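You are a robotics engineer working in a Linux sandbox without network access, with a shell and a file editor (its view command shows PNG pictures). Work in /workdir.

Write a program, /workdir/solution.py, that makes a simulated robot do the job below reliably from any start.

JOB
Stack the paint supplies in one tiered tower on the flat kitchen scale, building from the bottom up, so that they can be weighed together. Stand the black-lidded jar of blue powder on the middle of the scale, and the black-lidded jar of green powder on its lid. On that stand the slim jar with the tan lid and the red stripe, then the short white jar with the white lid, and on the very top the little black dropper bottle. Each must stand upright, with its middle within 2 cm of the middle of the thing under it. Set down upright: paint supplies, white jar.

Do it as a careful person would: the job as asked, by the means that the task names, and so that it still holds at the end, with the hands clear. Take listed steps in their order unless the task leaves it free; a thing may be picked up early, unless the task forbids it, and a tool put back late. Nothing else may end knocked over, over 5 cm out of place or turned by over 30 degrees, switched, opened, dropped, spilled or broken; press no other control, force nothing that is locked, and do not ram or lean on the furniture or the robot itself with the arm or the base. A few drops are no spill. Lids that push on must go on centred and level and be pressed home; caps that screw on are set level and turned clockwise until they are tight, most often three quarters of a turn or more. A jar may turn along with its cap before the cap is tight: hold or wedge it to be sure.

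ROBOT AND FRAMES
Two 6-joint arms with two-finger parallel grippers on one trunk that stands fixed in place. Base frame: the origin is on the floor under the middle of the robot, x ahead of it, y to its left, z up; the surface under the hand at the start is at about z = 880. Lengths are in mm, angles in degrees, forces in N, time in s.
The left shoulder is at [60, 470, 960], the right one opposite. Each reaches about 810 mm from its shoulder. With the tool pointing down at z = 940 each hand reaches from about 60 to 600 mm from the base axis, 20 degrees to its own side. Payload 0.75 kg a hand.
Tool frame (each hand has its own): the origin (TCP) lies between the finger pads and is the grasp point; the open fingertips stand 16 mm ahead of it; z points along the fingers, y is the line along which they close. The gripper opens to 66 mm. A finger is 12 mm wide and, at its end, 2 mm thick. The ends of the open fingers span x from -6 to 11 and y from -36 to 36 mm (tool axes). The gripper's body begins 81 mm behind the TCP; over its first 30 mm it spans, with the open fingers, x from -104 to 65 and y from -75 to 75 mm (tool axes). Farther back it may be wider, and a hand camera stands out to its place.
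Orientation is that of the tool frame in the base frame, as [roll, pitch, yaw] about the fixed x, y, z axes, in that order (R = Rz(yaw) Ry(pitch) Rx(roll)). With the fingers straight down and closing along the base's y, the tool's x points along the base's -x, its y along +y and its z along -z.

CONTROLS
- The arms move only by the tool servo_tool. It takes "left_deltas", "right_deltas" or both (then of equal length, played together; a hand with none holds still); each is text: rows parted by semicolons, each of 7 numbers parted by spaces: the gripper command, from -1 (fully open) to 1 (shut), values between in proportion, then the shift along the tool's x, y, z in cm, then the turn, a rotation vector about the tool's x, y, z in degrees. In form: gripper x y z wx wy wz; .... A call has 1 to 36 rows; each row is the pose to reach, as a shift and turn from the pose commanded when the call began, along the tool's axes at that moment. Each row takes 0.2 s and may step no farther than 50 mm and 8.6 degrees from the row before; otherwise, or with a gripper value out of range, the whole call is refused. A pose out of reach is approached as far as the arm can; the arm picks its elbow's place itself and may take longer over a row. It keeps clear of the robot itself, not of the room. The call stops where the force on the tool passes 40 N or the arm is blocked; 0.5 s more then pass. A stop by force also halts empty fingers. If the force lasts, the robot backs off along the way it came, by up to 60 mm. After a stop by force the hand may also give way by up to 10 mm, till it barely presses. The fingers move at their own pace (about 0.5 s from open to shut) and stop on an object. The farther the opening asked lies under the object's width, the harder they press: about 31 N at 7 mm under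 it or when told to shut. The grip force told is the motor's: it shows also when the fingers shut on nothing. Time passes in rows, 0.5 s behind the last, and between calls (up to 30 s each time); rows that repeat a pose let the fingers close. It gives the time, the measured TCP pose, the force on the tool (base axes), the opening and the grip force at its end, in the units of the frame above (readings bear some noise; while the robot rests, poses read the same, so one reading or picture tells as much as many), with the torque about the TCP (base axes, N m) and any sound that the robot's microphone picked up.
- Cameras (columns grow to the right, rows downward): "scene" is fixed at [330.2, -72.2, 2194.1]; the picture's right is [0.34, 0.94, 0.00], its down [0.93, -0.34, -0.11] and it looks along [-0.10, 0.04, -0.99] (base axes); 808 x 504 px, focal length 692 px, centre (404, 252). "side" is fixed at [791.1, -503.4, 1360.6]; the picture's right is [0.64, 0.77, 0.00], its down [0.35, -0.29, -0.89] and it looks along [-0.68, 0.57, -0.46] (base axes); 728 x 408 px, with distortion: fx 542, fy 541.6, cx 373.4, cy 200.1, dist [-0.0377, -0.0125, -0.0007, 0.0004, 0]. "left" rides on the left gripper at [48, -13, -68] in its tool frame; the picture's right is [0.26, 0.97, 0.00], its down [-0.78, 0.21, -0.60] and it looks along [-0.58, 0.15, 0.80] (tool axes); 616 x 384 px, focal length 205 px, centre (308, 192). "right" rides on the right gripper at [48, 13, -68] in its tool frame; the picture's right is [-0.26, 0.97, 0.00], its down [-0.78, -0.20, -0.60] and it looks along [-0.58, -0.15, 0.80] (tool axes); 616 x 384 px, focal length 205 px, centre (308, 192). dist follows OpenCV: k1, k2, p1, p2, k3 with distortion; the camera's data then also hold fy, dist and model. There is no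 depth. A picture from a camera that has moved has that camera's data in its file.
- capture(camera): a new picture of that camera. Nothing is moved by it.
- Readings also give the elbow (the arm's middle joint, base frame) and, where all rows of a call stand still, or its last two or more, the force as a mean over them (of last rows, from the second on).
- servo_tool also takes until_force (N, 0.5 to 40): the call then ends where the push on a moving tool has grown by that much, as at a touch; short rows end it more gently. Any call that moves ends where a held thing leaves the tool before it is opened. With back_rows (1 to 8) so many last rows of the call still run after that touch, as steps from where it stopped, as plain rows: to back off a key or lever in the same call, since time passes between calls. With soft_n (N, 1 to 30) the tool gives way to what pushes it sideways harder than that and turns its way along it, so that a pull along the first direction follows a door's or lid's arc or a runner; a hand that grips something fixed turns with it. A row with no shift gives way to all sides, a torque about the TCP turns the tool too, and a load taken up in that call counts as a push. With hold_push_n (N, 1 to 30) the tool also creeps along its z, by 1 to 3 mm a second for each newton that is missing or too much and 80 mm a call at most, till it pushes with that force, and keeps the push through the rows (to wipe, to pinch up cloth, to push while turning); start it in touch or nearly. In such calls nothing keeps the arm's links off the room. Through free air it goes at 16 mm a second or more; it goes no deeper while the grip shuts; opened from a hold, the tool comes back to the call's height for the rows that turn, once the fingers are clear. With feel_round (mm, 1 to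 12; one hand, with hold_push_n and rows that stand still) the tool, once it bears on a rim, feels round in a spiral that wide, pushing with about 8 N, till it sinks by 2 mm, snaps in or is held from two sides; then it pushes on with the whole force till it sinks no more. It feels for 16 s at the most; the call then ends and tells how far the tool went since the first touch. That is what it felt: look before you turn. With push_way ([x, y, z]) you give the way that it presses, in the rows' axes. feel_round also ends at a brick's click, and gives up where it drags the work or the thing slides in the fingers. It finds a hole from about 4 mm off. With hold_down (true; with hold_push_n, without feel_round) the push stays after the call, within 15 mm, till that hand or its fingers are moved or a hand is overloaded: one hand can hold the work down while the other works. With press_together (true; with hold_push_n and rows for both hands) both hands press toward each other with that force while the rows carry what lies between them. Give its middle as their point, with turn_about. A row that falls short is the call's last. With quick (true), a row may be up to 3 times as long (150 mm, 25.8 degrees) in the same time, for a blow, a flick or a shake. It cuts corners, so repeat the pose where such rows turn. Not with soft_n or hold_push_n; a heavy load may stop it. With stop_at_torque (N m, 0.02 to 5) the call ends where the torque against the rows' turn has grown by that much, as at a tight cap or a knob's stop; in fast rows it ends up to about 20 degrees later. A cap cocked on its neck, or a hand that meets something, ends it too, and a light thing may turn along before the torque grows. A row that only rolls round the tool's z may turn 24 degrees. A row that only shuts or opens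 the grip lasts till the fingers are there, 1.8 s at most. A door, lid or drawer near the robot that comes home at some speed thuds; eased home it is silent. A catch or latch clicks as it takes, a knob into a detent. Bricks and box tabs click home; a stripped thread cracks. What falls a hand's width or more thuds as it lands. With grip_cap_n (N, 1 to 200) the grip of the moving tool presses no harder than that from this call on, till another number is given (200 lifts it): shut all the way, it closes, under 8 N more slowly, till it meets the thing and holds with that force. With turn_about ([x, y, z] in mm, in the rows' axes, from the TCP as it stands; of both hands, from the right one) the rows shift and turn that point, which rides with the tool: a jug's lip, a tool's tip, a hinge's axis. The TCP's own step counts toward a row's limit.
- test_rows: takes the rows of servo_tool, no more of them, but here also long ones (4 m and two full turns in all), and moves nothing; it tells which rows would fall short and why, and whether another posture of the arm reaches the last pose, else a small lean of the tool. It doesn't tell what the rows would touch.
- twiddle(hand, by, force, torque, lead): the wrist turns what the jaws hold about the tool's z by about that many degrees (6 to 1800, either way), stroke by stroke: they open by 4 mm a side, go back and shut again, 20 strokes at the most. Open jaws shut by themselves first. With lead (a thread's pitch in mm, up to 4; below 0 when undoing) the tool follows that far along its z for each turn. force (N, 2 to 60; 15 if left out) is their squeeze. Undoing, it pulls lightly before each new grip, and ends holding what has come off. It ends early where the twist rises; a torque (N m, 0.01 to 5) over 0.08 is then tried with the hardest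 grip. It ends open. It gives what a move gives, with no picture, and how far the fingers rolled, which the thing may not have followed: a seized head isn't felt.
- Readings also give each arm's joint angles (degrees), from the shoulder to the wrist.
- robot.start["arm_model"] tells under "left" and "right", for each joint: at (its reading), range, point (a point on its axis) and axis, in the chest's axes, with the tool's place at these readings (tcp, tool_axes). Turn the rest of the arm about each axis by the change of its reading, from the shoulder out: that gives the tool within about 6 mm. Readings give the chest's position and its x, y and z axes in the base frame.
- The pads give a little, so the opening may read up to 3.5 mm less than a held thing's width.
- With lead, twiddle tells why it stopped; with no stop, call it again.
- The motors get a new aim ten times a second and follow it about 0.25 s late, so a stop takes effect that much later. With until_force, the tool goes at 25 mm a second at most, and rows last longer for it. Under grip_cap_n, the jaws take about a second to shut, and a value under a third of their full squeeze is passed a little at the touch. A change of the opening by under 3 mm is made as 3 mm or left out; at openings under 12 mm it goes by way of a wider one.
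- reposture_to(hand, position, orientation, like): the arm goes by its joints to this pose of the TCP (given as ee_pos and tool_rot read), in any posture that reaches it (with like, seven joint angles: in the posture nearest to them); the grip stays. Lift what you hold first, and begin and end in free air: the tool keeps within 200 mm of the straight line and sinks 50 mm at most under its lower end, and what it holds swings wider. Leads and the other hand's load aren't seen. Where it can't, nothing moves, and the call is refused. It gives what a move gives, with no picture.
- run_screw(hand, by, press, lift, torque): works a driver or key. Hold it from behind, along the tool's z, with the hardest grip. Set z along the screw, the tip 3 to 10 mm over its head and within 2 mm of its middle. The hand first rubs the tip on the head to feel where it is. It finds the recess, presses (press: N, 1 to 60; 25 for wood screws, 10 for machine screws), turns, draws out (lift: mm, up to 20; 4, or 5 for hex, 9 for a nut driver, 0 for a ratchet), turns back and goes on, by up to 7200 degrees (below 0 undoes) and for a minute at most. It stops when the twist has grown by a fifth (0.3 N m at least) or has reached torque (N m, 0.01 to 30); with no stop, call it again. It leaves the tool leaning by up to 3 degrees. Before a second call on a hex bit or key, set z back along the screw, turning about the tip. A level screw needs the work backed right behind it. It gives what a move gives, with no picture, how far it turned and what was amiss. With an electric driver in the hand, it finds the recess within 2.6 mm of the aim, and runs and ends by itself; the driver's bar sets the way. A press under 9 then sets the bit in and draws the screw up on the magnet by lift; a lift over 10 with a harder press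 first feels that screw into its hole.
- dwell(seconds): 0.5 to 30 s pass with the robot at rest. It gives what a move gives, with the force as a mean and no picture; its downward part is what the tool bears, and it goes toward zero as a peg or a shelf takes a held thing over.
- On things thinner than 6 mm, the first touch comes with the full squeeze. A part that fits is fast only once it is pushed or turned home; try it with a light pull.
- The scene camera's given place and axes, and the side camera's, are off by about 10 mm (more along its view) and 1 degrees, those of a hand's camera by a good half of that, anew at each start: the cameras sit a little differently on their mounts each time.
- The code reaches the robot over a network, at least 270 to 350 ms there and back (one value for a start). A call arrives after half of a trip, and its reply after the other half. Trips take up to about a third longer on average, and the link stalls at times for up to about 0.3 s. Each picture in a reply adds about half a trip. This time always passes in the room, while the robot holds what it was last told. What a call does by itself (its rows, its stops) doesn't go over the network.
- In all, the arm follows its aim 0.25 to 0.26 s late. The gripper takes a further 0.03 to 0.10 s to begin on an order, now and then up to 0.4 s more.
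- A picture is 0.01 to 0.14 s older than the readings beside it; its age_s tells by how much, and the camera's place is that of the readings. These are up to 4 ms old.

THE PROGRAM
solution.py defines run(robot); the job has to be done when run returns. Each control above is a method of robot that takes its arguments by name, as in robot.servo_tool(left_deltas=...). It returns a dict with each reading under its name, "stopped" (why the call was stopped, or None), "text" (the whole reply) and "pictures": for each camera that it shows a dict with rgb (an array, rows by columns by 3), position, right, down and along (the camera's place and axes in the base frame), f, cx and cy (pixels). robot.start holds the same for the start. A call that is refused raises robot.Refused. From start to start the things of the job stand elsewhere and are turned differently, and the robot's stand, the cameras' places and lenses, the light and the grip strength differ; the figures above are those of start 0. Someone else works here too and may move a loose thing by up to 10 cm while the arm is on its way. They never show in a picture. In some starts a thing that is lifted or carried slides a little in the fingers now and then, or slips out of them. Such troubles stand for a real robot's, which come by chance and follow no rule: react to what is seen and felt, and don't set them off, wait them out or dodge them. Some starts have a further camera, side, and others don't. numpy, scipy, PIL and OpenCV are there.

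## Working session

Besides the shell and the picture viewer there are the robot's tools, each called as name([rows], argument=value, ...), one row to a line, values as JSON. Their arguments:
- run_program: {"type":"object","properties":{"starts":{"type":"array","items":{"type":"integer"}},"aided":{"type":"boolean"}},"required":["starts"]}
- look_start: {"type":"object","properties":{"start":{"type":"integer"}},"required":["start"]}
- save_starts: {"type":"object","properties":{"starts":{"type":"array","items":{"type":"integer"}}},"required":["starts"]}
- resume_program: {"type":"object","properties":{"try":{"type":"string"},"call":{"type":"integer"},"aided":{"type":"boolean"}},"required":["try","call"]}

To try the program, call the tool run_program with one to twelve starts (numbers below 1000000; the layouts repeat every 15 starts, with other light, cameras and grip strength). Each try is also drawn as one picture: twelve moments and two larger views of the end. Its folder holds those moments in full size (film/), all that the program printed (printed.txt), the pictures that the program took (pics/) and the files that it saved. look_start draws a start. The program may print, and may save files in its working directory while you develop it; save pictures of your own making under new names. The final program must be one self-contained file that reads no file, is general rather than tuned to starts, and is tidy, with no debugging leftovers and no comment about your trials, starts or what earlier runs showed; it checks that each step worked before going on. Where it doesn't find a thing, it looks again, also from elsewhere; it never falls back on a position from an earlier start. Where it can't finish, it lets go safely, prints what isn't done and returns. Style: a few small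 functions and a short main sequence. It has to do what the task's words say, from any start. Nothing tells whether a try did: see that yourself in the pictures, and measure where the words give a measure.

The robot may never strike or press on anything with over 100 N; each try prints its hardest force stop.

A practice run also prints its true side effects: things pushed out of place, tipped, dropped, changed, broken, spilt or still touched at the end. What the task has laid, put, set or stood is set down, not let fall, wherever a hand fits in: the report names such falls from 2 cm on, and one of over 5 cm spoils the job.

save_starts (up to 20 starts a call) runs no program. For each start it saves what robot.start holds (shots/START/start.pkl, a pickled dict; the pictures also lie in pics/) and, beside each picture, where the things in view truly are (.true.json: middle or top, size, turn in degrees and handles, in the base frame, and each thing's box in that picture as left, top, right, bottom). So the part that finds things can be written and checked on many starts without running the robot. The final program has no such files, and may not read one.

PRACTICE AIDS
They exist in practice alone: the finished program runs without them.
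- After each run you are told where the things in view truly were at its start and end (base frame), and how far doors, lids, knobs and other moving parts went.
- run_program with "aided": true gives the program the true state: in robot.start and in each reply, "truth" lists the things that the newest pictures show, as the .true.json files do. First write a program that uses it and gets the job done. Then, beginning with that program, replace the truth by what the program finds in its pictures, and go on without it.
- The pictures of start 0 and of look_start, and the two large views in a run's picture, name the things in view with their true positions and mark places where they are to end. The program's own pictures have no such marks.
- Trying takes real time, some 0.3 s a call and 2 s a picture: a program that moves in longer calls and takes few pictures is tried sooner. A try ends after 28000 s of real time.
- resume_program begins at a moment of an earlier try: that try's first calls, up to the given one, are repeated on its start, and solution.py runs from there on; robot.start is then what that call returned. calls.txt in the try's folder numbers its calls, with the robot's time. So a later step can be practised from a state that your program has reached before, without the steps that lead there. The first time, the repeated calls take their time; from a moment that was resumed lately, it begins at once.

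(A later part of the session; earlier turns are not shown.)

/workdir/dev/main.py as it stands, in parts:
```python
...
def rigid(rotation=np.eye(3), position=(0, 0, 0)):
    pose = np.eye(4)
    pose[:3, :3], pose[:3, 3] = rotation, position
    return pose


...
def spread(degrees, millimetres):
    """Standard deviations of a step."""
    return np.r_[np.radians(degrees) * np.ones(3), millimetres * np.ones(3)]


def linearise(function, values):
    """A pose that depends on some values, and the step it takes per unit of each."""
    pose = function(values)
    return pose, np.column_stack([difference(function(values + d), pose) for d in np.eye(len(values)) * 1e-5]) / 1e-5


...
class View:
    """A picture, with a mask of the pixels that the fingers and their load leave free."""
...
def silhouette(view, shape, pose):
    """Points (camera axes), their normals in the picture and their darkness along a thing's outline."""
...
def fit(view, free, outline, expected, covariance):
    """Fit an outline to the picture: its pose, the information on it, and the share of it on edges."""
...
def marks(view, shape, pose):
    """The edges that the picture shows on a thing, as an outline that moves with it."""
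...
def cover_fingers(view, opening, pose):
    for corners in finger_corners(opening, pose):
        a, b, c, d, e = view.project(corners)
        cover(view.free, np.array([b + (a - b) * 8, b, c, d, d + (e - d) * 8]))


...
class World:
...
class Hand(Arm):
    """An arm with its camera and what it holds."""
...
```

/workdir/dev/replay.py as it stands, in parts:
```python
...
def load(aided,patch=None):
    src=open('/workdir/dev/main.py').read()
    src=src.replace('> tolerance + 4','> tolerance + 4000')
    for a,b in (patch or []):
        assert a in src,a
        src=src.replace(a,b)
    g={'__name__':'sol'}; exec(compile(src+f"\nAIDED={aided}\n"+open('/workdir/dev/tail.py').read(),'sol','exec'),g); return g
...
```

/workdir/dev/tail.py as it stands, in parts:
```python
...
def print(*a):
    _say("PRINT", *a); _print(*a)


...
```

```bash
cd /workdir && cat dev/findtest.py dev/marktest.py dev/sum.py dev/pics.py dev/show.py; head -70 runs/015_start26/trace.txt
```

```text
"""first survey on logged pictures; prints candidates against the truth"""
import os,sys,pickle,json,time,re,numpy as np; sys.path.insert(0,'/workdir/dev')
import replay as RP
from numpy.linalg import norm
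def first(run):
    L=pickle.load(open(run+'/log.pkl','rb'))
    if isinstance(L[0],dict): return L[0],{c:L[i] for i,c in ((1,'scene'),(2,'left'),(3,'right'))}
    caps={}
    for n,kw,r in L:
        if n=='capture': caps.setdefault(kw['camera'],r)
    return L[0][2],caps
class R:
    def __init__(s,start,caps): s.start=start; s.caps=caps
    def capture(s,camera): return s.caps[camera]
def setup(run,patch=None):
    src=open('/workdir/dev/main.py').read()
    for a,b in patch or []: assert a in src,a; src=src.replace(a,b)
    g={'__name__':'sol'}; exec(compile(src,'sol','exec'),g)
    start,caps=first(run); robot=R(start,caps); w=g['World'](); o=g['Overhead'](robot,w.estimate); hands=[g['Hand'](robot,s,w.estimate) for s in ('left','right')]
    g['EARLY']=[h.capture(start) for h in hands]
    for h in hands: h.joints=np.r_[np.radians(48),h.DRAWN_IN]; h.renew_offset()
    T=caps['scene'].get('truth') or json.load(open('/workdir/shots/%s/pics/000_scene.true.json'%re.search(r'start(\d+)',run).group(1)))
    return g,w,o,hands,T
NAMES={"kitchen scale":"kitchen scale","blue powder jar":"powder paint jar","green powder jar":"powder paint jar","slim jar":"pigment jar","white jar":"glitter jar","dropper bottle":"scent dropper"}
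def true(T,thing):
    c=[t for t in T if t['name']==NAMES[thing.name]]
    return np.array(max(c,key=lambda t:t['centre'][1]*(1 if 'blue' in thing.name else -1))['centre'][:2]) if c else np.zeros(2)
if __name__=='__main__':
  for run in sys.argv[1:]:
    g,w,o,hands,T=setup(run); A=g['adopt']; Tn=g['tint']; S=g['World'].sight; rec=[]; cur={}
    def tint(*a): r=Tn(*a); cur.setdefault('t',[]).append(r); return r
    def sight(*a,**k): r=S(*a,**k); cur.setdefault('s',[]).append(r); return r
    def adopt(world,views,source,thing,pose):
        cur.clear(); r=A(world,views,source,thing,pose); rec.append((thing,r,norm(world.pose(thing)[:2,3]-true(T,thing)),views.index(source),pose[2,2]<.5,list(cur.get('s',[])),list(cur.get('t',[])),world.pose(thing)[:2,3])); return r
    g['adopt']=adopt; g['tint']=tint; g['World'].sight=sight
    t0=time.time(); g['survey'](w,o,hands,g['EARLY'][:int(os.environ.get('EARLY',2))]); print('==',run[5:],'%.0fs'%(time.time()-t0))
    f=lambda v:' '.join('%.2f'%x for x in v)
    for th in w.things:
        rs=[r for r in rec if r[0] is th]; good=max([r for r in rs if r[2]<45],key=lambda r:r[1],default=None); bad=max([r for r in rs if r[2]>=45],key=lambda r:r[1],default=None)
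        d=lambda r:'none' if r is None else f'{r[1]:5.2f} v{r[3]}{"L" if r[4] else ""} [{f(r[5])}] t[{f(r[6])}]'
        e='LOST' if th.guess is None else '%.0f'%norm(w.pose(th)[:2,3]-true(T,th))
        print(f'  {th.name[:5]} err {e:4} n{len(rs):2} true {d(good):48} | false {d(bad) if bad and bad[1]>-.6 else ""}',bad[7].round() if bad and bad[1]>.1 else '',flush=True)
"""in-hand tracking on logged runs: reference = first picture after a grip"""
import sys,re,pickle,numpy as np,cv2; sys.path.insert(0,'/workdir/dev')
from numpy.linalg import inv
import replay as RP
np.set_printoptions(precision=1,suppress=True,linewidth=200)
for run in sys.argv[1:]:
    g={}; exec(open("/workdir/dev/main.py").read(),g); globals().update({k:g[k] for k in 'View Hand World marks fit silhouette cover_fingers linearise nudged spread difference rigid upright Rotation'.split()})
    L=pickle.load(open(run+'/log.pkl','rb')); w=World(); robot=type('R',(),dict(start=L[0][2])); H={s:Hand(robot,s,w.estimate) for s in ('left','right')}; ref=None
    for l in open(run+'/trace.txt'):
        m=re.match(r'\[\d+\] PLAN (\w+).* height (\d+) tilt (\d+)',l)
        if m: shape=[t for t in w.supplies if t.name.startswith(m.group(1))][0].shape; held=inv(rigid(Rotation.from_euler('y',90+int(m.group(3)),degrees=True).as_matrix(),(0,0,int(m.group(2))))); ref=None; print(); print(run[9:],*m.groups(),end=': ')
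        m=re.match(r'\[(\d+)\] +hold .*open=([\d.]+)',l)
        if m:
            i=int(m.group(1)); side=L[i][1]['camera']; h=H[side]; v=View(L[i][2]['pictures'][side]); cover_fingers(v,float(m.group(2)),h.mount)
            if ref is None: ref=marks(v,shape,h.mount@held); h0=held; print('n',len(ref(held)[0]),end=' '); 
            expected,slope=linearise(lambda x:h.mount@nudged(np.eye(4),x)@held,np.zeros(6))
            p,_,s=fit(v,v.free,ref,expected,slope@np.diag(spread([.5,3,.5],np.array([3,.3,3]))**2)@slope.T)
            held=inv(h.mount)@p; d=difference(held@inv(h0),np.eye(4)); print('| %.2f %.1f %.1f %.1f°'%(s,d[3],d[5],np.degrees(d[1])),end=' ')
"""short summary of runs: finds, setbacks, negative sightings"""
import sys,re
for run in sys.argv[1:]:
    t=open(run+'/trace.txt').read().split('\n')
    f=[re.search(r'\[\(([-\d.]+)',l).group(1) for l in t if 'FIND' in l][:6]
    print('==',run[5:],'found',*f,'| offs',[l for l in t if 'PLAN' in l][-1].split('offs')[1],'| neg',' '.join('%s%s:%s%s'%(m[1],m[2][0],m[3][:3],m[4][1:]) for l in t for m in [re.match(r'\[(\d+)\] +sight (\w+) (\w+).* NEG s=([\d.]+)',l)] if m)[:200])
    n=0
    for l in t:
        n+='FIND' in l
        if 'PRINT' in l and 'complete' not in l or 'RELAY' in l or 'LYING' in l or 'Error' in l or 'REFUSED' in l or 'FIND' in l and n>6 or 'SABO' in l: print('  ',l[:170])
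"""pics.py RUN idx... [crop]: hand pictures turned upright, side by side"""
import sys,pickle,numpy as np,cv2
L=pickle.load(open(sys.argv[1]+'/log.pkl','rb')); ims=[]
for a in sys.argv[2:]:
    i=int(a); cam=L[i][1]['camera']; im=L[i][2]['pictures'][cam]['rgb']
    if not isinstance(im,np.ndarray) or im.ndim==1: im=cv2.imdecode(np.frombuffer(im,np.uint8),1)
    im=(255*(im[...,::-1]/255.)**.75).astype(np.uint8); im=cv2.resize(im if cam=='scene' else im[::-1,::-1],(616,384)); cv2.putText(im,a,(5,20),0,.6,(0,255,255),2); ims.append(im)
while len(ims)%3: ims.append(0*ims[0])
cv2.imwrite('/workdir/dev/m1.png',np.vstack([np.hstack(ims[i:i+3]) for i in range(0,len(ims),3)]))
import sys,pickle,numpy as np,cv2
run=sys.argv[1]; log=pickle.load(open(run+'/log.pkl','rb')); out=pickle.load(open(run+'/out.pkl','rb')); ims=[]
for a in sys.argv[2:]:
    i=int(a.split(':')[0]); cam=log[i][1]['camera']; rgb=log[i][2]['pictures'][cam]['rgb']; O=out.get(i,[])
    h,w=rgb.shape[:2]
    if ':' in a:
        px=O[int(a.split(':')[1])][0]; c=(px.min(0)+px.max(0))/2; z=min(440/(np.ptp(px[:,0])+24),480/(np.ptp(px[:,1])+24)); W,H=480,480
    else: c=np.array([w,h])/2; W,H=(770,480); z=W/w
    sg=1 if cam=='scene' else -1
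    A=np.array([[sg*z,0,W/2-sg*z*c[0]],[0,sg*z,H/2-sg*z*c[1]]])
    im=cv2.warpAffine((255*(rgb[...,::-1]/255.)**.75).astype(np.uint8),A,(W,H),flags=cv2.INTER_CUBIC)
    for px,vis,s in O:
        for p,v in zip(px@A[:,:2].T+A[:,2],vis): cv2.circle(im,tuple(int(np.clip(x,-1e5,1e5)*16) for x in p),20,(0,255,0) if v else (0,0,255),-1,cv2.LINE_AA,4)
    cv2.putText(im,a,(5,20),0,.6,(0,255,255),2); ims.append(im)
rows=[[]]
for im in ims:
    if sum(x.shape[1] for x in rows[-1])+im.shape[1]>1930: rows.append([])
    rows[-1].append(im)
rows=[np.hstack(r) for r in rows]; W=max(r.shape[1] for r in rows)
cv2.imwrite('/workdir/dev/m1.png',np.vstack([np.pad(r,((0,0),(0,W-r.shape[1]),(0,0))) for r in rows]))
[5] FIND blue powder jar  7 [(1.24, 0, '', [326, 357, 880]), (0.74, 0, '', [416, -138, 880]), (0.32, 0, '', [431, -125, 880])]
[5] FIND green powder jar  7 [(1.75, 0, '', [406, -133, 880]), (1.69, 0, '', [412, -116, 880]), (-1.0, 0, '', [342, -236, 880])]
[5] FIND kitchen scale  7 [(1.47, 0, '', [371, 48, 880]), (-0.38, 0, '', [288, 137, 880]), (-1.0, 0, '', [395, 78, 880])]
[5] FIND slim jar  8 [(1.13, 0, '', [352, -246, 880]), (-1.0, 0, '', [695, 357, 880]), (-1.0, 0, '', [453, 210, 880])]
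[5] FIND white jar  8 [(1.15, 0, '', [458, 222, 880]), (0.04, 0, '', [440, -115, 880]), (-0.08, 0, '', [366, -226, 880])]
[5] FIND dropper bottle  8 [(0.76, 0, '', [397, 331, 880]), (0.05, 0, '', [640, -4, 880]), (-0.02, 0, '', [295, -3, 898])]
[5] PLAN blue powder jar left cost 4.7 height 44 tilt 50 q [ 22.1 -29.6 154.9  -1.5  14.9   1.4] spot [377.7  50.5 897.9]   offs []
[6]   swing left [ 3.3 -0.1 -0. ] [-0.2  0.   0.3] q [ 23.5 -51.6 137.9  -2.   52.1  -0.6]
[7]   sight left blue po ok s=0.70 chi=1.2 d=238 miss [ 4.3 -1.2 -1.6] 
[7]   sight left green p ok s=0.69 chi=1.5 d=615 miss [ 0.6  2.  -2.5] 
[7]   sight left kitchen ok s=0.60 chi=3.2 d=447 miss [-2.4  0.  -0.4] 
[7]   sight left white j ok s=0.59 chi=0.7 d=378 miss [-1.3  0.1 -0.2] 
[8]   glide [ 19.2   1.  -56.1] left [ 1.2  0.3 -0.3] [ 0.3  0.1 -0. ] q [-1.5 37.2 -1.4] F [-3.9, -1.3, 6.8]
[9]   sight left blue po ok s=0.73 chi=7.1 d=182 miss [-0.4 -0.7  1.7] 
[9]   sight left green p ok s=0.56 chi=1.8 d=592 miss [-0.9 -1.8  1.1] 
[9]   sight left kitchen ok s=0.63 chi=4.0 d=413 miss [-0.9  1.4  0.2] 
[9]   sight left white j ok s=0.52 chi=0.1 d=336 miss [-0.6 -0.1  0.3] 
[10]   glide [ 13.3  -0.1 -35.3] left [ 1.6 -0.4  0.8] [ 0.2 -0.2 -0.2] q [-1.9 26.5 -1.1] F [-0.7, 2.7, 7.7]
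[11]   sight left blue po ok s=0.47 chi=9.6 d=148 miss [ 0.5 -1.2  2.1] 
[11]   sight left kitchen ok s=0.67 chi=1.4 d=394 miss [ 0.5 -0.1 -0.1] 
[11]   sight left white j ok s=0.53 chi=0.5 d=311 miss [-0.2  0.7 -0.4] 
[12]   glide [  9.1  -0.1 -21.9] left [ 0.2 -0.1  0.1] [-0.3  0.   0.1] q [-3.4 18.5  0.2] F [-0.9, 1.7, 8.6]
[13]   sight left blue po ok s=0.42 chi=18.6 d=121 miss [ 1.3 -0.4 -3. ] 
[13]   sight left white j ok s=0.57 chi=0.5 d=294 miss [-0.4  0.7 -0.4] 
[14]   glide [  4.6   0.3 -17.5] left [-0.1 -0.6  0. ] [ 0.1 -0.  -0.1] q [-4.  12.5  1.2] F [-1.7, -1.0, 9.1]
[15]   grip 1 54.1
[16]   hold blue po open=54.1 s=0.61 foot [315.  368.  879.9] in [29.2  0.1 33. ] lean [-0.1  0.1] 
[17]   glide [  0.    0.  110.1] left [2.2 1.1 0.7] [0.2 0.1 0.3] q [-1.5 40.  -1.4] F [3.6, -3.4, -10.4]
[18]   hold blue po open=53.5 s=0.18 foot [313.2 367.1 989.7] in [29.2  0.1 33. ] lean [-0.2  0.2] 
[18] PRINT the blue powder jar has slid far in the hand
[19]   glide [-51.8   0.3  80.9] left [-0.  -1.5 -0.6] [-0.3 -0.1 -0.3] q [-2.1 62.  -1. ] F [3.6, -4.2, -7.9]
[20]   swing left [0.5 0.  0.8] [ 0.1 -0.3 -0.3] q [  1.7 -60.6 142.1  -1.6  56.2  -1.4]
[21]   hold blue po open=53.5 s=-1.00 foot [ 252.2  467.1 1003.8] in [29.2  0.1 33. ] lean [ 0.  -0.1] 
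[21]   sight left white j ok s=0.70 chi=0.2 d=418 miss [-0.7 -0.4  1.4] 
[21]   sight left dropper ok s=0.83 chi=8.9 d=329 miss [-6.3 -5.   5.8] 
[22]   glide [  99.4  -83.6 -104. ] left [ 0.6 -1.7 -4.3] [-0.5  0.8  0.4] q [-1.3 19.2 -2.3] F [-7.8, 2.8, 8.8]
[23]   glide [ 0.6 -1.7 -4.3] left [-4.  -0.8 -4.4] [ 0.1  0.8 -0.6] q [-2.7 18.7  0.6] F [-11.0, 8.3, 7.4]
[24]   glide [-4.  -0.8 -4.4] left [-1.5  0.8 -4.3] [0.  1.2 0.4] q [-1.3 18.5 -1.6] F [8.4, -3.8, 11.4]
[25]   glide [-1.5  0.8 -4.3] left [-1.3  0.4 -3.8] [ 0.2  1.  -0.1] q [-2.1 18.6 -0.2] F [-9.2, 5.9, 15.8]
[26]   hold blue po open=53.1 s=-1.00 foot [307.5 348.  906. ] in [29.2  0.1 33. ] lean [-0.8  0.6] 
[26]   sight left green p ok s=0.53 chi=0.7 d=553 miss [-2.2  2.2 -3. ] 
[26]   sight left kitchen ok s=0.55 chi=0.9 d=370 miss [ 0.8 -1.   0. ] 
[27] stopped stopped in row 4 (left hand): the force on the tool passed its limit a
[27] PRINT the left hand's move ended early: stopped in row 4 (left hand): the force on the tool passed its limit at 40 N (the readings are from after the stop); the commanded pose is now the measured one
[28]   glide [-53.4   0.4  79.6] left [ 1.7  1.1 -2.2] [0.  0.7 0.1] q [-0.8 44.2 -1.4] F [4.5, -3.4, -8.3]
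[29]   swing left [-0.7  0.4  0.5] [-0.4  0.  -0.3] q [ 52.4 -60.4 142.8  -1.7  55.2  -0.9]
[30]   hold blue po open=53.5 s=-1.00 foot [ 181.6  317.5 1002.5] in [29.2  0.1 33. ] lean [-0. -0.] 
[30]   sight left white j ok s=0.62 chi=0.1 d=414 miss [ 1.7 -0.3  1.1] 
[30]   sight left dropper ok s=0.76 chi=6.1 d=344 miss [ 3.4 -2.9  9. ] 
[31]   glide [  97.9   84.5 -102.6] left [ 2.3 -3.8 -2.9] [ 0.1  0.6 -1. ] q [-0.4 18.8 -2.4] F [-1.9, 1.8, 9.4]
[32]   glide [ 2.3 -3.8 -2.9] left [-2.5 -1.  -3. ] [-0.2  0.5  0. ] q [-0.  18.4 -3.3] F [-9.4, 7.5, 2.8]
[33]   glide [-2.5 -1.  -3. ] left [-1.2  0.7 -2.3] [-0.1  0.6  0.8] q [ 1.7 18.2 -5.5] F [9.1, -3.2, 8.7]
[34]   hold blue po open=53.5 s=-1.00 foot [306.7 348.2 904.5] in [29.2  0.1 33. ] lean [-0.5  0.3] 
[34]   sight left green p ok s=0.35 chi=0.8 d=555 miss [  2.2 -16.6   0.6] 
[34]   sight left kitchen ok s=0.44 chi=12.5 d=372 miss [ 3.2 -2.8  0.4] 
[35] stopped stopped in row 4 (left hand): the force on the tool passed its limit a
[35] PRINT the left hand's move ended early: stopped in row 4 (left hand): the force on the tool passed its limit at 40 N (the readings are from after the stop); the commanded pose is now the measured one
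[36]   glide [-55.5   0.8  77.6] left [ 2.2  0.5 -1.1] [0.5 0.5 0.1] q [-0.3 40.9 -3.5] F [5.3, -3.7, -9.7]
[37]   swing left [-2.  -0.1 -1.6] [-0.1  0.7 -0.3] q [ 53.7 -60.1 143.2  -4.4  54.4   0.1]
[38]   hold blue po open=53.5 s=-1.00 foot [ 185.7  318.4 1001.9] in [29.2  0.1 33. ] lean [-1.4 -0.8] 
[38]   sight left dropper ok s=0.82 chi=5.1 d=340 miss [ 4.3 -3.3  7.6] 
[39]   glide [  94.9   82.8 -102. ] left [ 2.3  1.4 -0.8] [0.4 0.3 0.2] q [ 1.4 18.5 -5. ] F [-3.3, 1.2, 10.1]
[40]   hold blue po open=53.5 s=-1.00 foot [303.2 349.1 903.2] in [29.2  0.1 33. ] lean [-0.1  0.5] 
[40]   sight left green p ok s=0.33 chi=-1.0 d=559 miss [  3.  -16.3   3.9] 
[40]   sight left kitchen ok s=0.61 chi=0.2 d=373 miss [-0.5  2.9 -1.6] 
[41]   glide [  1.2   1.3 -16.2] left [ -5.5  -0.  -14.5] [-0.3  3.   0.1] q [ 1.  13.3 -4.9] F [-10.7, 5.8, 28.5]
[42] stopped stopped in row 3 (left hand): the force on the tool passed its limit a
[42] PRINT the left hand's move ended early: stopped in row 3 (left hand): the force on the tool passed its limit at 40 N (the readings are from after the stop); the commanded pose is now the measured one
[43]   swing left [-0.2  0.9  2.9] [ 0.  -0.2  0. ] q [ 46.9 -57.8 128.7   1.   73.6   2.7]
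[44]   grip -1 66.0
```

```bash
cd /workdir && grep -n "FIND\|PRINT\|PLAN\|scene" runs/015_start26/trace.txt | cut -c1-170 | sed -n 8,70p
```

```text
30:[18] PRINT the blue powder jar has slid far in the hand
44:[27] PRINT the left hand's move ended early: stopped in row 4 (left hand): the force on the tool passed its limit at 40 N (the readings are from after the stop); the c
57:[35] PRINT the left hand's move ended early: stopped in row 4 (left hand): the force on the tool passed its limit at 40 N (the readings are from after the stop); the c
68:[42] PRINT the left hand's move ended early: stopped in row 3 (left hand): the force on the tool passed its limit at 40 N (the readings are from after the stop); the c
72:[48]   sight scene green p ok s=0.76 chi=0.2 d=1022 miss [ 0.2 -0.6 -1. ] 
75:[48]   sight scene kitchen ok s=0.39 chi=9.1 d=1018 miss [ 1.1 -0.9  7.3] 
78:[48]   sight scene slim ja ok s=0.67 chi=0.3 d=1048 miss [-0.3  0.4  0.4] 
80:[48]   sight scene white j ok s=0.67 chi=0.3 d=1037 miss [0.4 0.6 2. ] 
81:[48]   sight scene dropper ok s=0.57 chi=2.5 d=1059 miss [ 1.7 -0.7 -0.6] 
82:[48] FIND blue powder jar NOT 34 [(0.29, 0, '', [314, 344, 880]), (0.1, 0, 'L', [490, 546, 908]), (0.08, 0, 'L', [581, 371, 908])]
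86:[53]   sight scene green p ok s=0.75 chi=0.1 d=1024 miss [ 0.1 -0.4 -0.6] 
90:[53]   sight scene kitchen ok s=0.39 chi=4.6 d=1017 miss [ 0.8 -0.5  5.5] 
95:[53]   sight scene slim ja ok s=0.68 chi=0.3 d=1048 miss [-0.4  0.5  0.4] 
98:[53]   sight scene white j ok s=0.67 chi=0.4 d=1038 miss [0.2 0.5 1.5] 
99:[53]   sight scene dropper ok s=0.55 chi=1.2 d=1060 miss [ 1.1 -0.4 -0.1] 
100:[53] FIND blue powder jar NOT 34 [(0.18, 0, 'L', [581, 371, 908]), (0.17, 1, 'L', [503, 424, 908]), (0.17, 0, 'L', [585, 493, 908])]
104:[58]   sight scene green p ok s=0.74 chi=0.0 d=1025 miss [ 0.  -0.3 -0.9] 
109:[58]   sight scene kitchen ok s=0.39 chi=2.7 d=1017 miss [ 0.7 -0.1  4.2] 
116:[58]   sight scene slim ja ok s=0.67 chi=0.3 d=1048 miss [-0.4  0.4  0.2] 
120:[58]   sight scene white j ok s=0.67 chi=0.3 d=1038 miss [0.2 0.3 1.2] 
122:[58]   sight scene dropper ok s=0.55 chi=1.2 d=1061 miss [ 1.  -0.3 -0.1] 
124:[58] FIND blue powder jar NOT 34 [(0.18, 0, 'L', [491, 547, 908]), (0.17, 0, 'L', [582, 370, 908]), (0.14, 0, 'L', [587, 493, 908])]
128:[63]   sight scene green p ok s=0.75 chi=0.0 d=1026 miss [ 0.  -0.1 -0.8] 
134:[63]   sight scene kitchen ok s=0.39 chi=2.0 d=1017 miss [0.5 0.  3.5] 
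141:[63]   sight scene slim ja ok s=0.68 chi=0.3 d=1049 miss [-0.5  0.4  0.2] 
146:[63]   sight scene white j ok s=0.67 chi=0.4 d=1038 miss [0.1 0.3 1.1] 
149:[63]   sight scene dropper ok s=0.57 chi=0.7 d=1061 miss [ 0.8 -0.2  0. ] 
152:[63] FIND blue powder jar NOT 34 [(0.2, 0, 'L', [492, 544, 908]), (0.17, 0, 'L', [587, 492, 908]), (0.1, 0, 'L', [588, 464, 908])]
155:[65] PRINT the blue powder jar is nowhere to be seen
168:[73] PRINT the left hand's move ended early: stopped in row 3 (left hand): the force on the tool passed its limit at 40 N (the readings are from after the stop); the 
182:[82] PRINT the left hand's move ended early: stopped in row 4 (left hand): the force on the tool passed its limit at 40 N (the readings are from after the stop); the 
195:[91] PRINT the left hand's move ended early: stopped in row 3 (left hand): the force on the tool passed its limit at 40 N (the readings are from after the stop); the 
199:[97]   sight scene green p ok s=0.75 chi=0.0 d=1026 miss [ 0.1 -0.2 -0.6] 
202:[97]   sight scene kitchen ok s=0.38 chi=1.5 d=1017 miss [0.5 0.1 3.2] 
205:[97]   sight scene slim ja ok s=0.67 chi=0.4 d=1049 miss [-0.5  0.4  0.1] 
207:[97]   sight scene white j ok s=0.67 chi=0.7 d=1038 miss [-0.1  0.3  1. ] 
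208:[97]   sight scene dropper ok s=0.56 chi=1.4 d=1061 miss [ 1.1 -0.3 -0.1] 
209:[97] FIND blue powder jar NOT 34 [(0.31, 0, '', [312, 345, 880]), (0.1, 0, 'L', [492, 543, 908]), (0.08, 0, 'L', [586, 491, 908])]
213:[102]   sight scene green p ok s=0.74 chi=0.0 d=1026 miss [ 0.  -0.1 -0.6] 
217:[102]   sight scene kitchen ok s=0.39 chi=1.3 d=1017 miss [0.4 0.1 2.9] 
222:[102]   sight scene slim ja ok s=0.68 chi=0.3 d=1049 miss [-0.4  0.4  0.2] 
225:[102]   sight scene white j ok s=0.67 chi=0.7 d=1038 miss [-0.1  0.3  1. ] 
226:[102]   sight scene dropper ok s=0.56 chi=1.6 d=1061 miss [ 1.1 -0.3 -0.1] 
227:[102] FIND blue powder jar NOT 34 [(0.21, 0, 'L', [587, 491, 908]), (0.14, 0, 'L', [583, 369, 908]), (0.14, 0, 'L', [492, 543, 908])]
231:[107]   sight scene green p ok s=0.74 chi=0.0 d=1026 miss [-0.  -0.  -0.5] 
236:[107]   sight scene kitchen ok s=0.39 chi=1.1 d=1016 miss [0.4 0.2 2.6] 
243:[107]   sight scene slim ja ok s=0.68 chi=0.3 d=1049 miss [-0.4  0.4  0.2] 
247:[107]   sight scene white j ok s=0.67 chi=0.5 d=1038 miss [-0.1  0.2  0.9] 
249:[107]   sight scene dropper ok s=0.59 chi=1.5 d=1061 miss [ 1.  -0.3 -0.1] 
251:[107] FIND blue powder jar NOT 34 [(0.15, 0, 'L', [492, 542, 908]), (0.14, 0, 'L', [583, 369, 908]), (0.07, 0, 'L', [589, 463, 908])]
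255:[112]   sight scene green p ok s=0.73 chi=0.0 d=1027 miss [-0.  -0.1 -0.6] 
261:[112]   sight scene kitchen ok s=0.39 chi=1.0 d=1017 miss [0.4 0.2 2.6] 
268:[112]   sight scene slim ja ok s=0.67 chi=0.3 d=1049 miss [-0.4  0.4  0.1] 
273:[112]   sight scene white j ok s=0.66 chi=0.8 d=1038 miss [-0.2  0.3  0.9] 
276:[112]   sight scene dropper ok s=0.57 chi=1.7 d=1061 miss [ 1.1 -0.4 -0.1] 
279:[112] FIND blue powder jar NOT 34 [(0.19, 0, 'L', [587, 492, 908]), (0.15, 0, 'L', [583, 369, 908]), (0.15, 0, 'L', [493, 544, 908])]
282:[114] PRINT the blue powder jar is nowhere to be seen
293:[120] PRINT the left hand's move ended early: stopped in row 4 (left hand): the force on the tool passed its limit at 40 N (the readings are from after the stop); the
304:[127] PRINT the left hand's move ended early: stopped in row 3 (left hand): the force on the tool passed its limit at 40 N (the readings are from after the stop); the
316:[135] PRINT the left hand's move ended early: stopped in row 3 (left hand): the force on the tool passed its limit at 40 N (the readings are from after the stop); the
319:[138] PRINT Not stacked: blue powder jar, green powder jar, slim jar, white jar, dropper bottle
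```

```bash
cd /workdir && python dev/pics.py runs/015_start26 13 16 18 21 26 30 && cat dev/replay.py
```

```text
import sys,pickle,numpy as np
class End(BaseException): pass
class Kinds:
    def __init__(s): s.sq={}
    def __call__(s,n,kw):
        if n=='capture': return 'cap'
        if n=='servo_tool':
            side='left_deltas' if 'left_deltas' in kw else 'right_deltas'
            v=float(kw[side].split()[0]); old=s.sq.get(side,-1); s.sq[side]=v
            if v!=old: return 'grip'
        return 'move'
class Fake:
    class Refused(Exception): pass
    def __init__(s,log):
        s.log=log; s.i=0; s.start=log[0][2]; s.last=s.start; k=Kinds(); s.K=[k(*l[:2]) for l in log]; s.kind=Kinds()
    def __getattr__(s,n):
        def call(**kw):
            k=s.kind(n,kw); L=s.log
            if k=='move':
                while s.i+1<len(L) and s.K[s.i+1]=='move':
                    s.i+=1
                    if not isinstance(L[s.i][2],str): s.last=dict(L[s.i][2],_i=s.i)
                return s.last
            while True:
                s.i+=1
                if s.i>=len(L): raise End
                if s.K[s.i]==k and (k!='cap' or L[s.i][1]==kw): break
            r=dict(L[s.i][2],_i=s.i)
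            if k=='grip': s.last=r
            return r
        return call
def load(aided,patch=None):
    src=open('/workdir/dev/main.py').read()
    src=src.replace('> tolerance + 4','> tolerance + 4000')
    for a,b in (patch or []):
        assert a in src,a
        src=src.replace(a,b)
    g={'__name__':'sol'}; exec(compile(src+f"\nAIDED={aided}\n"+open('/workdir/dev/tail.py').read(),'sol','exec'),g); return g
def replay(run,aided,patch=None):
    g=load(aided,patch)
    try: g['run'](Fake(pickle.load(open(run+'/log.pkl','rb'))),False)
    except End: pass
    return g
if __name__=='__main__':
    g=replay(sys.argv[1],len(sys.argv)>2)
    open('/tmp/trace.txt','w').write('\n'.join(g['_TXT'])); pickle.dump(g['_OUT'],open(sys.argv[1]+'/out.pkl','wb'))
```

View /workdir/dev/m1.png

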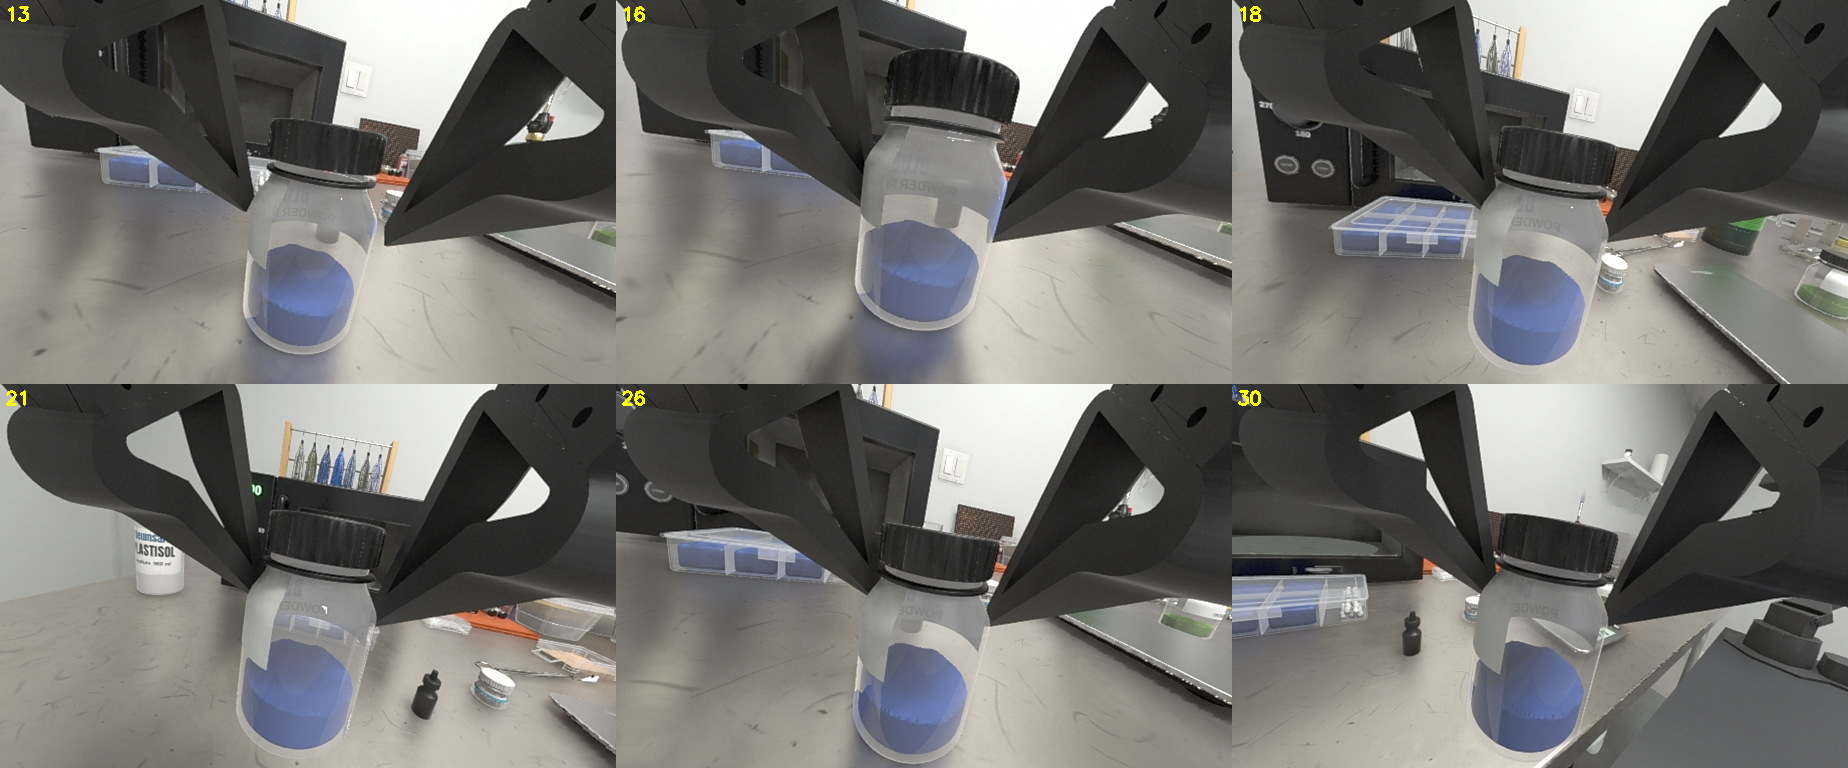

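```bash
cd /workdir && export OMP_NUM_THREADS=1 OPENBLAS_NUM_THREADS=1 && cp dev/main.py dev/main_v3.py && cat > dev/slidetest.py <<'E'
"""in-hand tracking variants on logged runs"""
import sys,re,pickle,numpy as np,cv2; sys.path.insert(0,'/workdir/dev')
np.set_printoptions(precision=1,suppress=True,linewidth=200)
exec(open("/workdir/dev/main.py").read())
for run_ in sys.argv[1:]:
    L=pickle.load(open(run_+'/log.pkl','rb')); w=World(); robot=type('R',(),dict(start=L[0][2])); H={s:Hand(robot,s,w.estimate) for s in ('left','right')}; ref=None
    for l in open(run_+'/trace.txt'):
        m=re.match(r'\[\d+\] PLAN (\w+).* height (\d+) tilt (\d+)',l)
        if m: shape=[t for t in w.supplies if t.name.startswith(m.group(1))][0].shape; h0=inv(rigid(Rotation.from_euler('y',90+int(m.group(3)),degrees=True).as_matrix(),(0,0,int(m.group(2))))); ref=None; k=0; print(run_[9:],*m.groups())
        m=re.match(r'\[(\d+)\] +hold .*open=([\d.]+)',l)
        if m and k<5:
            k+=1
            i=int(m.group(1)); side=L[i][1]['camera']; h=H[side]; v=View(L[i][2]['pictures'][side]); cover_fingers(v,float(m.group(2)),h.mount)
            if ref is None: ref=marks(v,shape,h.mount@h0)
            out=[]
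            # unknowns in the thing's axes: turn about the grip line, slide
            for o,sig in ((ref,[4,4,4]),(ref,[6,4,11]),(lambda p:silhouette(v,shape,p),[6,4,11])):
                def f(x):
                    return h.mount@rigid(position=h0[:3,:3]@x[3:])@rigid(Rotation.from_rotvec(x[:3]).as_matrix())@h0
                expected,slope=linearise(f,np.zeros(6))
                p,_,s=fit(v,v.free,o,expected,slope@np.diag(spread([.5,sig[0],.5],np.array([sig[1],.3,sig[2]]))**2)@slope.T)
                held=inv(h.mount)@p; d=inv(h0)@held
                out.append('%.2f foot %5.1f %5.1f tilt %5.1f'%(s,d[0,3],d[2,3],np.degrees(d[0,2])))
            print('  ',i,' | '.join(out))
E
python dev/slidetest.py runs/015_start26 runs/015_start22 runs/012_start14
```

```text
start26 blue 44 50
   16 0.63 foot  -0.1  -0.0 tilt   0.0 | 0.63 foot  -0.1  -0.0 tilt  -0.0 | 0.58 foot  -0.1   0.7 tilt  -0.8
   18 0.19 foot   2.6 -11.0 tilt  -8.9 | 0.26 foot  -1.0 -18.7 tilt   0.9 | 0.47 foot  -0.3 -20.9 tilt   1.6
   21 0.15 foot   3.1  -2.9 tilt  -2.2 | 0.24 foot  -1.3 -18.4 tilt   0.8 | 0.54 foot  -0.2 -21.2 tilt   2.1
   26 0.14 foot   1.0  -3.9 tilt  -1.6 | 0.25 foot   0.3 -21.8 tilt  -0.9 | 0.53 foot   1.6 -25.5 tilt   0.6
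   30 0.14 foot  -4.9  -4.0 tilt   0.5 | 0.27 foot  -1.9 -18.8 tilt   0.3 | 0.41 foot  -2.1 -22.6 tilt   6.6
start22 blue 44 50
   17 0.68 foot  -0.3  -0.1 tilt   0.2 | 0.68 foot  -0.3  -0.1 tilt   0.2 | 0.52 foot  -6.3  -2.0 tilt   2.3
   19 0.55 foot  -0.2  -0.1 tilt   0.1 | 0.57 foot  -0.2  -0.0 tilt   0.1 | 0.45 foot  -3.7  -0.9 tilt   3.7
   21 0.51 foot  -0.3  -0.1 tilt   0.1 | 0.51 foot  -0.3  -0.1 tilt   0.1 | 0.49 foot  -4.1  -0.9 tilt   4.5
   23 0.50 foot   0.1   0.0 tilt  -0.2 | 0.50 foot   0.0   0.0 tilt  -0.2 | 0.52 foot  -6.4  -2.0 tilt   2.4
   29 0.53 foot  -0.3  -0.1 tilt   0.1 | 0.53 foot  -0.2  -0.0 tilt  -0.0 | 0.54 foot  -6.5  -2.0 tilt   2.4
start22 green 79 50
   49 0.63 foot   0.1  -0.1 tilt   0.1 | 0.63 foot   0.1  -0.1 tilt   0.0 | 0.48 foot   1.2  -1.4 tilt  -0.9
   51 0.54 foot  -0.0   0.0 tilt  -0.1 | 0.55 foot  -0.0   0.1 tilt  -0.1 | 0.59 foot   1.3  -0.8 tilt  -1.6
   53 0.52 foot   0.1  -0.0 tilt  -0.1 | 0.52 foot   0.1  -0.0 tilt  -0.1 | 0.60 foot   1.4  -0.8 tilt  -1.6
   55 0.53 foot   0.1  -0.1 tilt  -0.1 | 0.53 foot   0.0  -0.1 tilt  -0.0 | 0.57 foot   1.2  -1.5 tilt  -0.9
   61 0.49 foot  -1.8  -0.9 tilt   1.7 | 0.49 foot  -1.7  -0.8 tilt   1.6 | 0.56 foot  -0.1  -1.6 tilt   0.1
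start22 slim 46 45
   83 0.64 foot   0.0   0.1 tilt  -0.0 | 0.64 foot   0.0   0.1 tilt  -0.0 | 0.55 foot  -2.6  -0.3 tilt   0.4
   85 0.45 foot  -0.1   0.0 tilt  -0.0 | 0.46 foot  -0.0   0.0 tilt  -0.1 | 0.57 foot  -2.5  -0.3 tilt   0.1
   87 0.40 foot   0.1   0.0 tilt  -0.2 | 0.40 foot   0.1   0.0 tilt  -0.2 | 0.53 foot  -2.6  -0.3 tilt   0.3
   89 0.41 foot   0.1   0.0 tilt  -0.1 | 0.41 foot   0.1   0.0 tilt  -0.1 | 0.53 foot  -2.6  -0.3 tilt   0.3
   97 0.41 foot   0.1   0.0 tilt  -0.1 | 0.41 foot   0.1   0.0 tilt  -0.1 | 0.49 foot  -2.8  -0.4 tilt   0.2
start22 white 26 30
   116 0.67 foot  -0.1  -0.1 tilt   0.3 | 0.67 foot  -0.1  -0.1 tilt   0.3 | 0.38 foot  -6.2 -11.1 tilt   2.6
   118 0.55 foot   0.3   0.1 tilt  -0.2 | 0.54 foot   0.3   0.1 tilt  -0.2 | 0.35 foot  11.7   4.7 tilt -11.9
   120 0.50 foot   0.2  -0.1 tilt   0.1 | 0.49 foot   0.3  -0.1 tilt   0.1 | 0.37 foot  12.9   4.7 tilt -13.0
   122 0.46 foot   0.5  -0.0 tilt  -0.1 | 0.46 foot   0.6   0.0 tilt  -0.3 | 0.39 foot   3.5 -25.8 tilt   8.1
   130 0.50 foot   0.1  -0.3 tilt   0.7 | 0.50 foot   0.1  -0.2 tilt   0.6 | 0.40 foot  -2.1 -12.8 tilt  -3.7
start22 dropper 43 20
   156 0.77 foot  -0.1  -0.0 tilt   0.2 | 0.76 foot  -0.1  -0.0 tilt   0.2 | 0.73 foot  -0.1  -0.2 tilt   1.0
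   158 0.61 foot   0.7   0.1 tilt  -0.8 | 0.61 foot   0.8   0.2 tilt  -1.0 | 0.75 foot   1.2   0.3 tilt  -2.4
   160 0.61 foot  -0.1  -0.0 tilt   0.5 | 0.60 foot   0.0   0.0 tilt   0.3 | 0.78 foot  -0.9   0.3 tilt  -0.2
   163 0.61 foot  -0.4  -0.1 tilt   0.8 | 0.60 foot  -0.5  -0.1 tilt   1.1 | 0.85 foot  -1.4   0.3 tilt   0.1
   171 0.60 foot  -0.5  -0.1 tilt   0.8 | 0.61 foot  -0.5  -0.1 tilt   0.8 | 0.82 foot  -1.4  -1.0 tilt  -1.9
start14 blue 44 50
   19 0.67 foot  -0.0  -0.0 tilt   0.0 | 0.68 foot  -0.0  -0.0 tilt   0.0 | 0.53 foot   0.6  -0.9 tilt   0.8
   21 0.41 foot  -0.6  -0.7 tilt  -1.6 | 0.41 foot  -0.4  -0.6 tilt  -2.0 | 0.51 foot  -2.0   0.8 tilt  -0.8
   23 0.40 foot  -0.6  -0.7 tilt  -1.7 | 0.40 foot  -0.5  -0.6 tilt  -1.9 | 0.39 foot  -4.1  -3.0 tilt   2.3
   25 0.23 foot   0.5  -3.2 tilt  -3.3 | 0.24 foot   0.5  -3.2 tilt  -3.4 | 0.59 foot   1.9  -5.0 tilt  -5.3
   27 0.24 foot  -0.4  -3.4 tilt  -3.8 | 0.21 foot   0.5  -3.2 tilt  -3.5 | 0.58 foot   1.9  -5.0 tilt  -5.4
start14 green 44 50
   51 0.64 foot   0.0   0.0 tilt   0.0 | 0.64 foot   0.0   0.0 tilt   0.0 | 0.52 foot   1.7  -0.7 tilt  -2.6
   53 0.52 foot   0.0   0.0 tilt   0.1 | 0.52 foot   0.0   0.0 tilt   0.1 | 0.49 foot   1.7  -0.7 tilt  -2.6
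   55 0.50 foot   0.1   0.0 tilt  -0.0 | 0.51 foot   0.1   0.0 tilt  -0.0 | 0.50 foot   1.9  -0.7 tilt  -3.0
   57 0.49 foot  -0.1  -0.0 tilt   0.1 | 0.49 foot  -0.1  -0.0 tilt   0.1 | 0.50 foot   1.6  -0.7 tilt  -2.6
   59 0.48 foot  -0.1  -0.0 tilt   0.1 | 0.48 foot  -0.1  -0.0 tilt   0.1 | 0.51 foot   1.6  -0.7 tilt  -2.6
start14 slim 46 50
   83 0.67 foot  -0.0   0.0 tilt   0.0 | 0.67 foot  -0.0   0.0 tilt   0.0 | 0.46 foot  -0.5  -0.2 tilt   1.1
   85 0.53 foot   0.0   0.0 tilt   0.1 | 0.53 foot  -0.0   0.0 tilt   0.1 | 0.49 foot  -0.6  -0.1 tilt   1.2
   87 0.41 foot  -0.3  -1.2 tilt  -1.0 | 0.40 foot  -0.2  -1.2 tilt  -1.0 | 0.41 foot  -5.0  -2.1 tilt   3.2
   89 0.41 foot  -0.2  -1.2 tilt  -1.1 | 0.41 foot  -0.2  -1.2 tilt  -1.0 | 0.43 foot  -5.3  -1.9 tilt   4.0
   91 0.42 foot  -0.2  -1.2 tilt  -1.0 | 0.43 foot  -0.2  -1.2 tilt  -1.0 | 0.42 foot  -5.0  -2.0 tilt   3.3
start14 white 31 30
   117 0.64 foot   0.2   0.0 tilt  -0.1 | 0.65 foot   0.2   0.0 tilt  -0.2 | 0.26 foot  -0.0 -13.5 tilt   3.0
   119 0.55 foot   0.1   0.4 tilt  -1.0 | 0.54 foot   0.1   0.4 tilt  -1.1 | 0.39 foot   1.0   2.0 tilt  -8.1
   121 0.55 foot  -0.1   0.1 tilt  -0.0 | 0.54 foot  -0.1   0.1 tilt   0.1 | 0.43 foot   0.9   2.1 tilt  -8.5
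   123 0.53 foot  -0.1   0.1 tilt  -0.1 | 0.54 foot  -0.0   0.2 tilt  -0.2 | 0.42 foot   1.1   1.9 tilt  -8.3
   125 0.56 foot  -0.0   0.2 tilt  -0.4 | 0.56 foot  -0.1   0.2 tilt  -0.4 | 0.39 foot   1.1   2.0 tilt  -8.6
start14 dropper 31 45
   151 0.67 foot   0.0  -0.1 tilt   0.2 | 0.67 foot   0.0  -0.1 tilt   0.2 | 0.69 foot   2.2  -1.7 tilt  -1.6
   153 0.56 foot  -0.1  -0.1 tilt   0.5 | 0.57 foot  -0.1  -0.1 tilt   0.6 | 0.74 foot   2.4  -1.8 tilt  -1.5
   155 0.53 foot  -0.0  -1.0 tilt  -0.5 | 0.52 foot   0.0  -1.0 tilt  -0.7 | 0.67 foot   2.5  -2.8 tilt  -3.1
   157 0.53 foot  -0.4  -1.0 tilt  -0.4 | 0.53 foot  -0.4  -1.0 tilt  -0.4 | 0.75 foot   2.3  -2.9 tilt  -2.6
   159 0.50 foot  -0.4  -0.8 tilt  -0.8 | 0.49 foot  -0.4  -0.8 tilt  -0.7 | 0.72 foot   1.8  -2.7 tilt  -1.9
start14 dropper 26 40
   186 0.66 foot  -0.1   0.0 tilt  -0.0 | 0.66 foot  -0.1   0.0 tilt  -0.1 | 0.76 foot   4.1  -0.8 tilt  -0.3
   188 0.56 foot  -0.1   0.0 tilt  -0.0 | 0.56 foot  -0.1   0.0 tilt  -0.1 | 0.73 foot   4.4  -0.7 tilt  -1.8
   190 0.53 foot   0.7   0.1 tilt  -1.5 | 0.53 foot   0.7   0.1 tilt  -1.4 | 0.75 foot   5.5  -0.6 tilt  -4.0
   192 0.54 foot   1.1   0.2 tilt  -2.4 | 0.53 foot   1.1   0.2 tilt  -2.3 | 0.67 foot   5.5  -0.6 tilt  -3.5
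   195 0.48 foot   0.1   0.0 tilt  -1.2 | 0.48 foot   0.1   0.0 tilt  -1.4 | 0.65 foot   5.1  -0.7 tilt  -4.3
```

```bash
cd /workdir && python - <<'E'
import re,glob
for r in ['015_start22','015_start24','015_start27','014_start7','012_start14','012_start9','012_start1']:
    t=open(f'runs/{r}/trace.txt').read().split('\n'); seq=[]
    for l in t:
        m=re.match(r'\[(\d+)\] +glide \[(.*?)\] left \[(.*?)\].*F \[(.*)\]',l)
        if m:
            b=[float(x) for x in m[2].split()]; a=[float(x) for x in m[3].split()]
            if abs(b[2]+2.5)<.05 and abs(b[0])<.05: seq.append('%.1f'%(a[2]-b[2])+'(%d)'%float(m[4].split(',')[2]))
        m=re.match(r'\[(\d+)\] +hold (\w+).*foot \[(.*?)\]',l)
        if m and seq: print(r[4:],m[2],' '.join(seq),'foot',m[3].split()[2]); seq=[]
E
```

```text
start22 blue 4.3(3) 1.6(5) 1.4(4) 0.0(7) foot 896.2
start22 green 2.7(6) 2.1(5) 1.1(2) 0.1(10) foot 985.5
start22 slim 4.2(5) 3.0(6) 2.1(7) 0.9(8) foot 1073.2
start22 white 2.1(9) 1.3(12) 0.1(12) foot 1162.8
start22 dropper 4.1(13) 3.1(13) 1.5(13) 0.0(13) foot 1197.4
start24 blue 4.1(3) 0.7(5) foot 898.1
start24 green 3.3(7) 2.3(7) 1.4(8) 0.0(12) foot 986.3
start24 slim 3.0(8) 2.3(8) 1.8(10) -0.1(10) foot 1075.
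start24 white 4.7(11) 3.1(11) 1.5(10) 0.1(11) foot 1162.3
start24 dropper 0.4(12) 3.5(13) 2.3(12) foot 1201.6
start27 blue 2.5(6) 2.7(5) 0.6(7) foot 898.4
start27 green 1.2(6) 1.7(6) 3.8(4) 0.1(9) foot 987.
start27 slim 3.3(8) -0.1(5) foot 1076.5
start27 white 1.2(11) 2.6(10) 0.6(10) foot 1162.4
start7 blue 3.4(5) 2.6(6) 0.9(6) foot 897.9
start7 green 1.5(7) 1.8(6) 4.7(6) 0.7(7) foot 984.5
start7 slim 6.3(8) 1.5(7) 1.2(0) 1.5(6) 1.3(9) 0.0(9) foot 1072.6
start7 white 3.9(14) 4.3(13) 1.4(15) 0.2(15) foot 1162.7
start7 dropper 3.5(11) 1.0(12) foot 1199.2
start14 blue 2.1(6) 1.5(9) 0.0(9) 0.3(10) foot 898.6
start14 green 2.2(7) 2.2(7) 3.2(5) 0.8(7) foot 984.8
start14 slim 1.0(8) 2.2(7) 0.5(11) foot 1076.8
start14 white 2.6(15) 1.8(14) 0.3(14) foot 1163.2
start14 dropper 3.6(6) 3.2(6) 1.0(5) foot 878.8
start14 dropper 2.1(14) 3.6(16) 0.3(17) foot 1200.5
start9 blue 3.1(3) 3.7(4) 0.9(5) foot 895.3
start9 green 2.4(5) 0.3(4) -0.3(8) foot 988.6
start9 slim 2.1(4) 1.1(7) 0.1(12) 0.2(12) foot 1076.9
start9 white 6.5(14) 2.2(13) 1.9(13) 0.1(12) foot 1162.9
start9 dropper 1.7(17) 3.2(16) 0.4(8) foot 1198.8
start1 blue 0.8(6) 3.2(5) 2.7(5) foot 896.8
start1 green 4.2(6) 3.8(6) 0.4(6) foot 987.7
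start1 slim 0.9(-1) 1.9(9) foot 1077.1
start1 white 3.6(10) 2.4(11) 0.1(11) 0.1(11) foot 1163.8
start1 dropper 0.5(14) 3.4(15) 1.6(15) foot 1199.3
```

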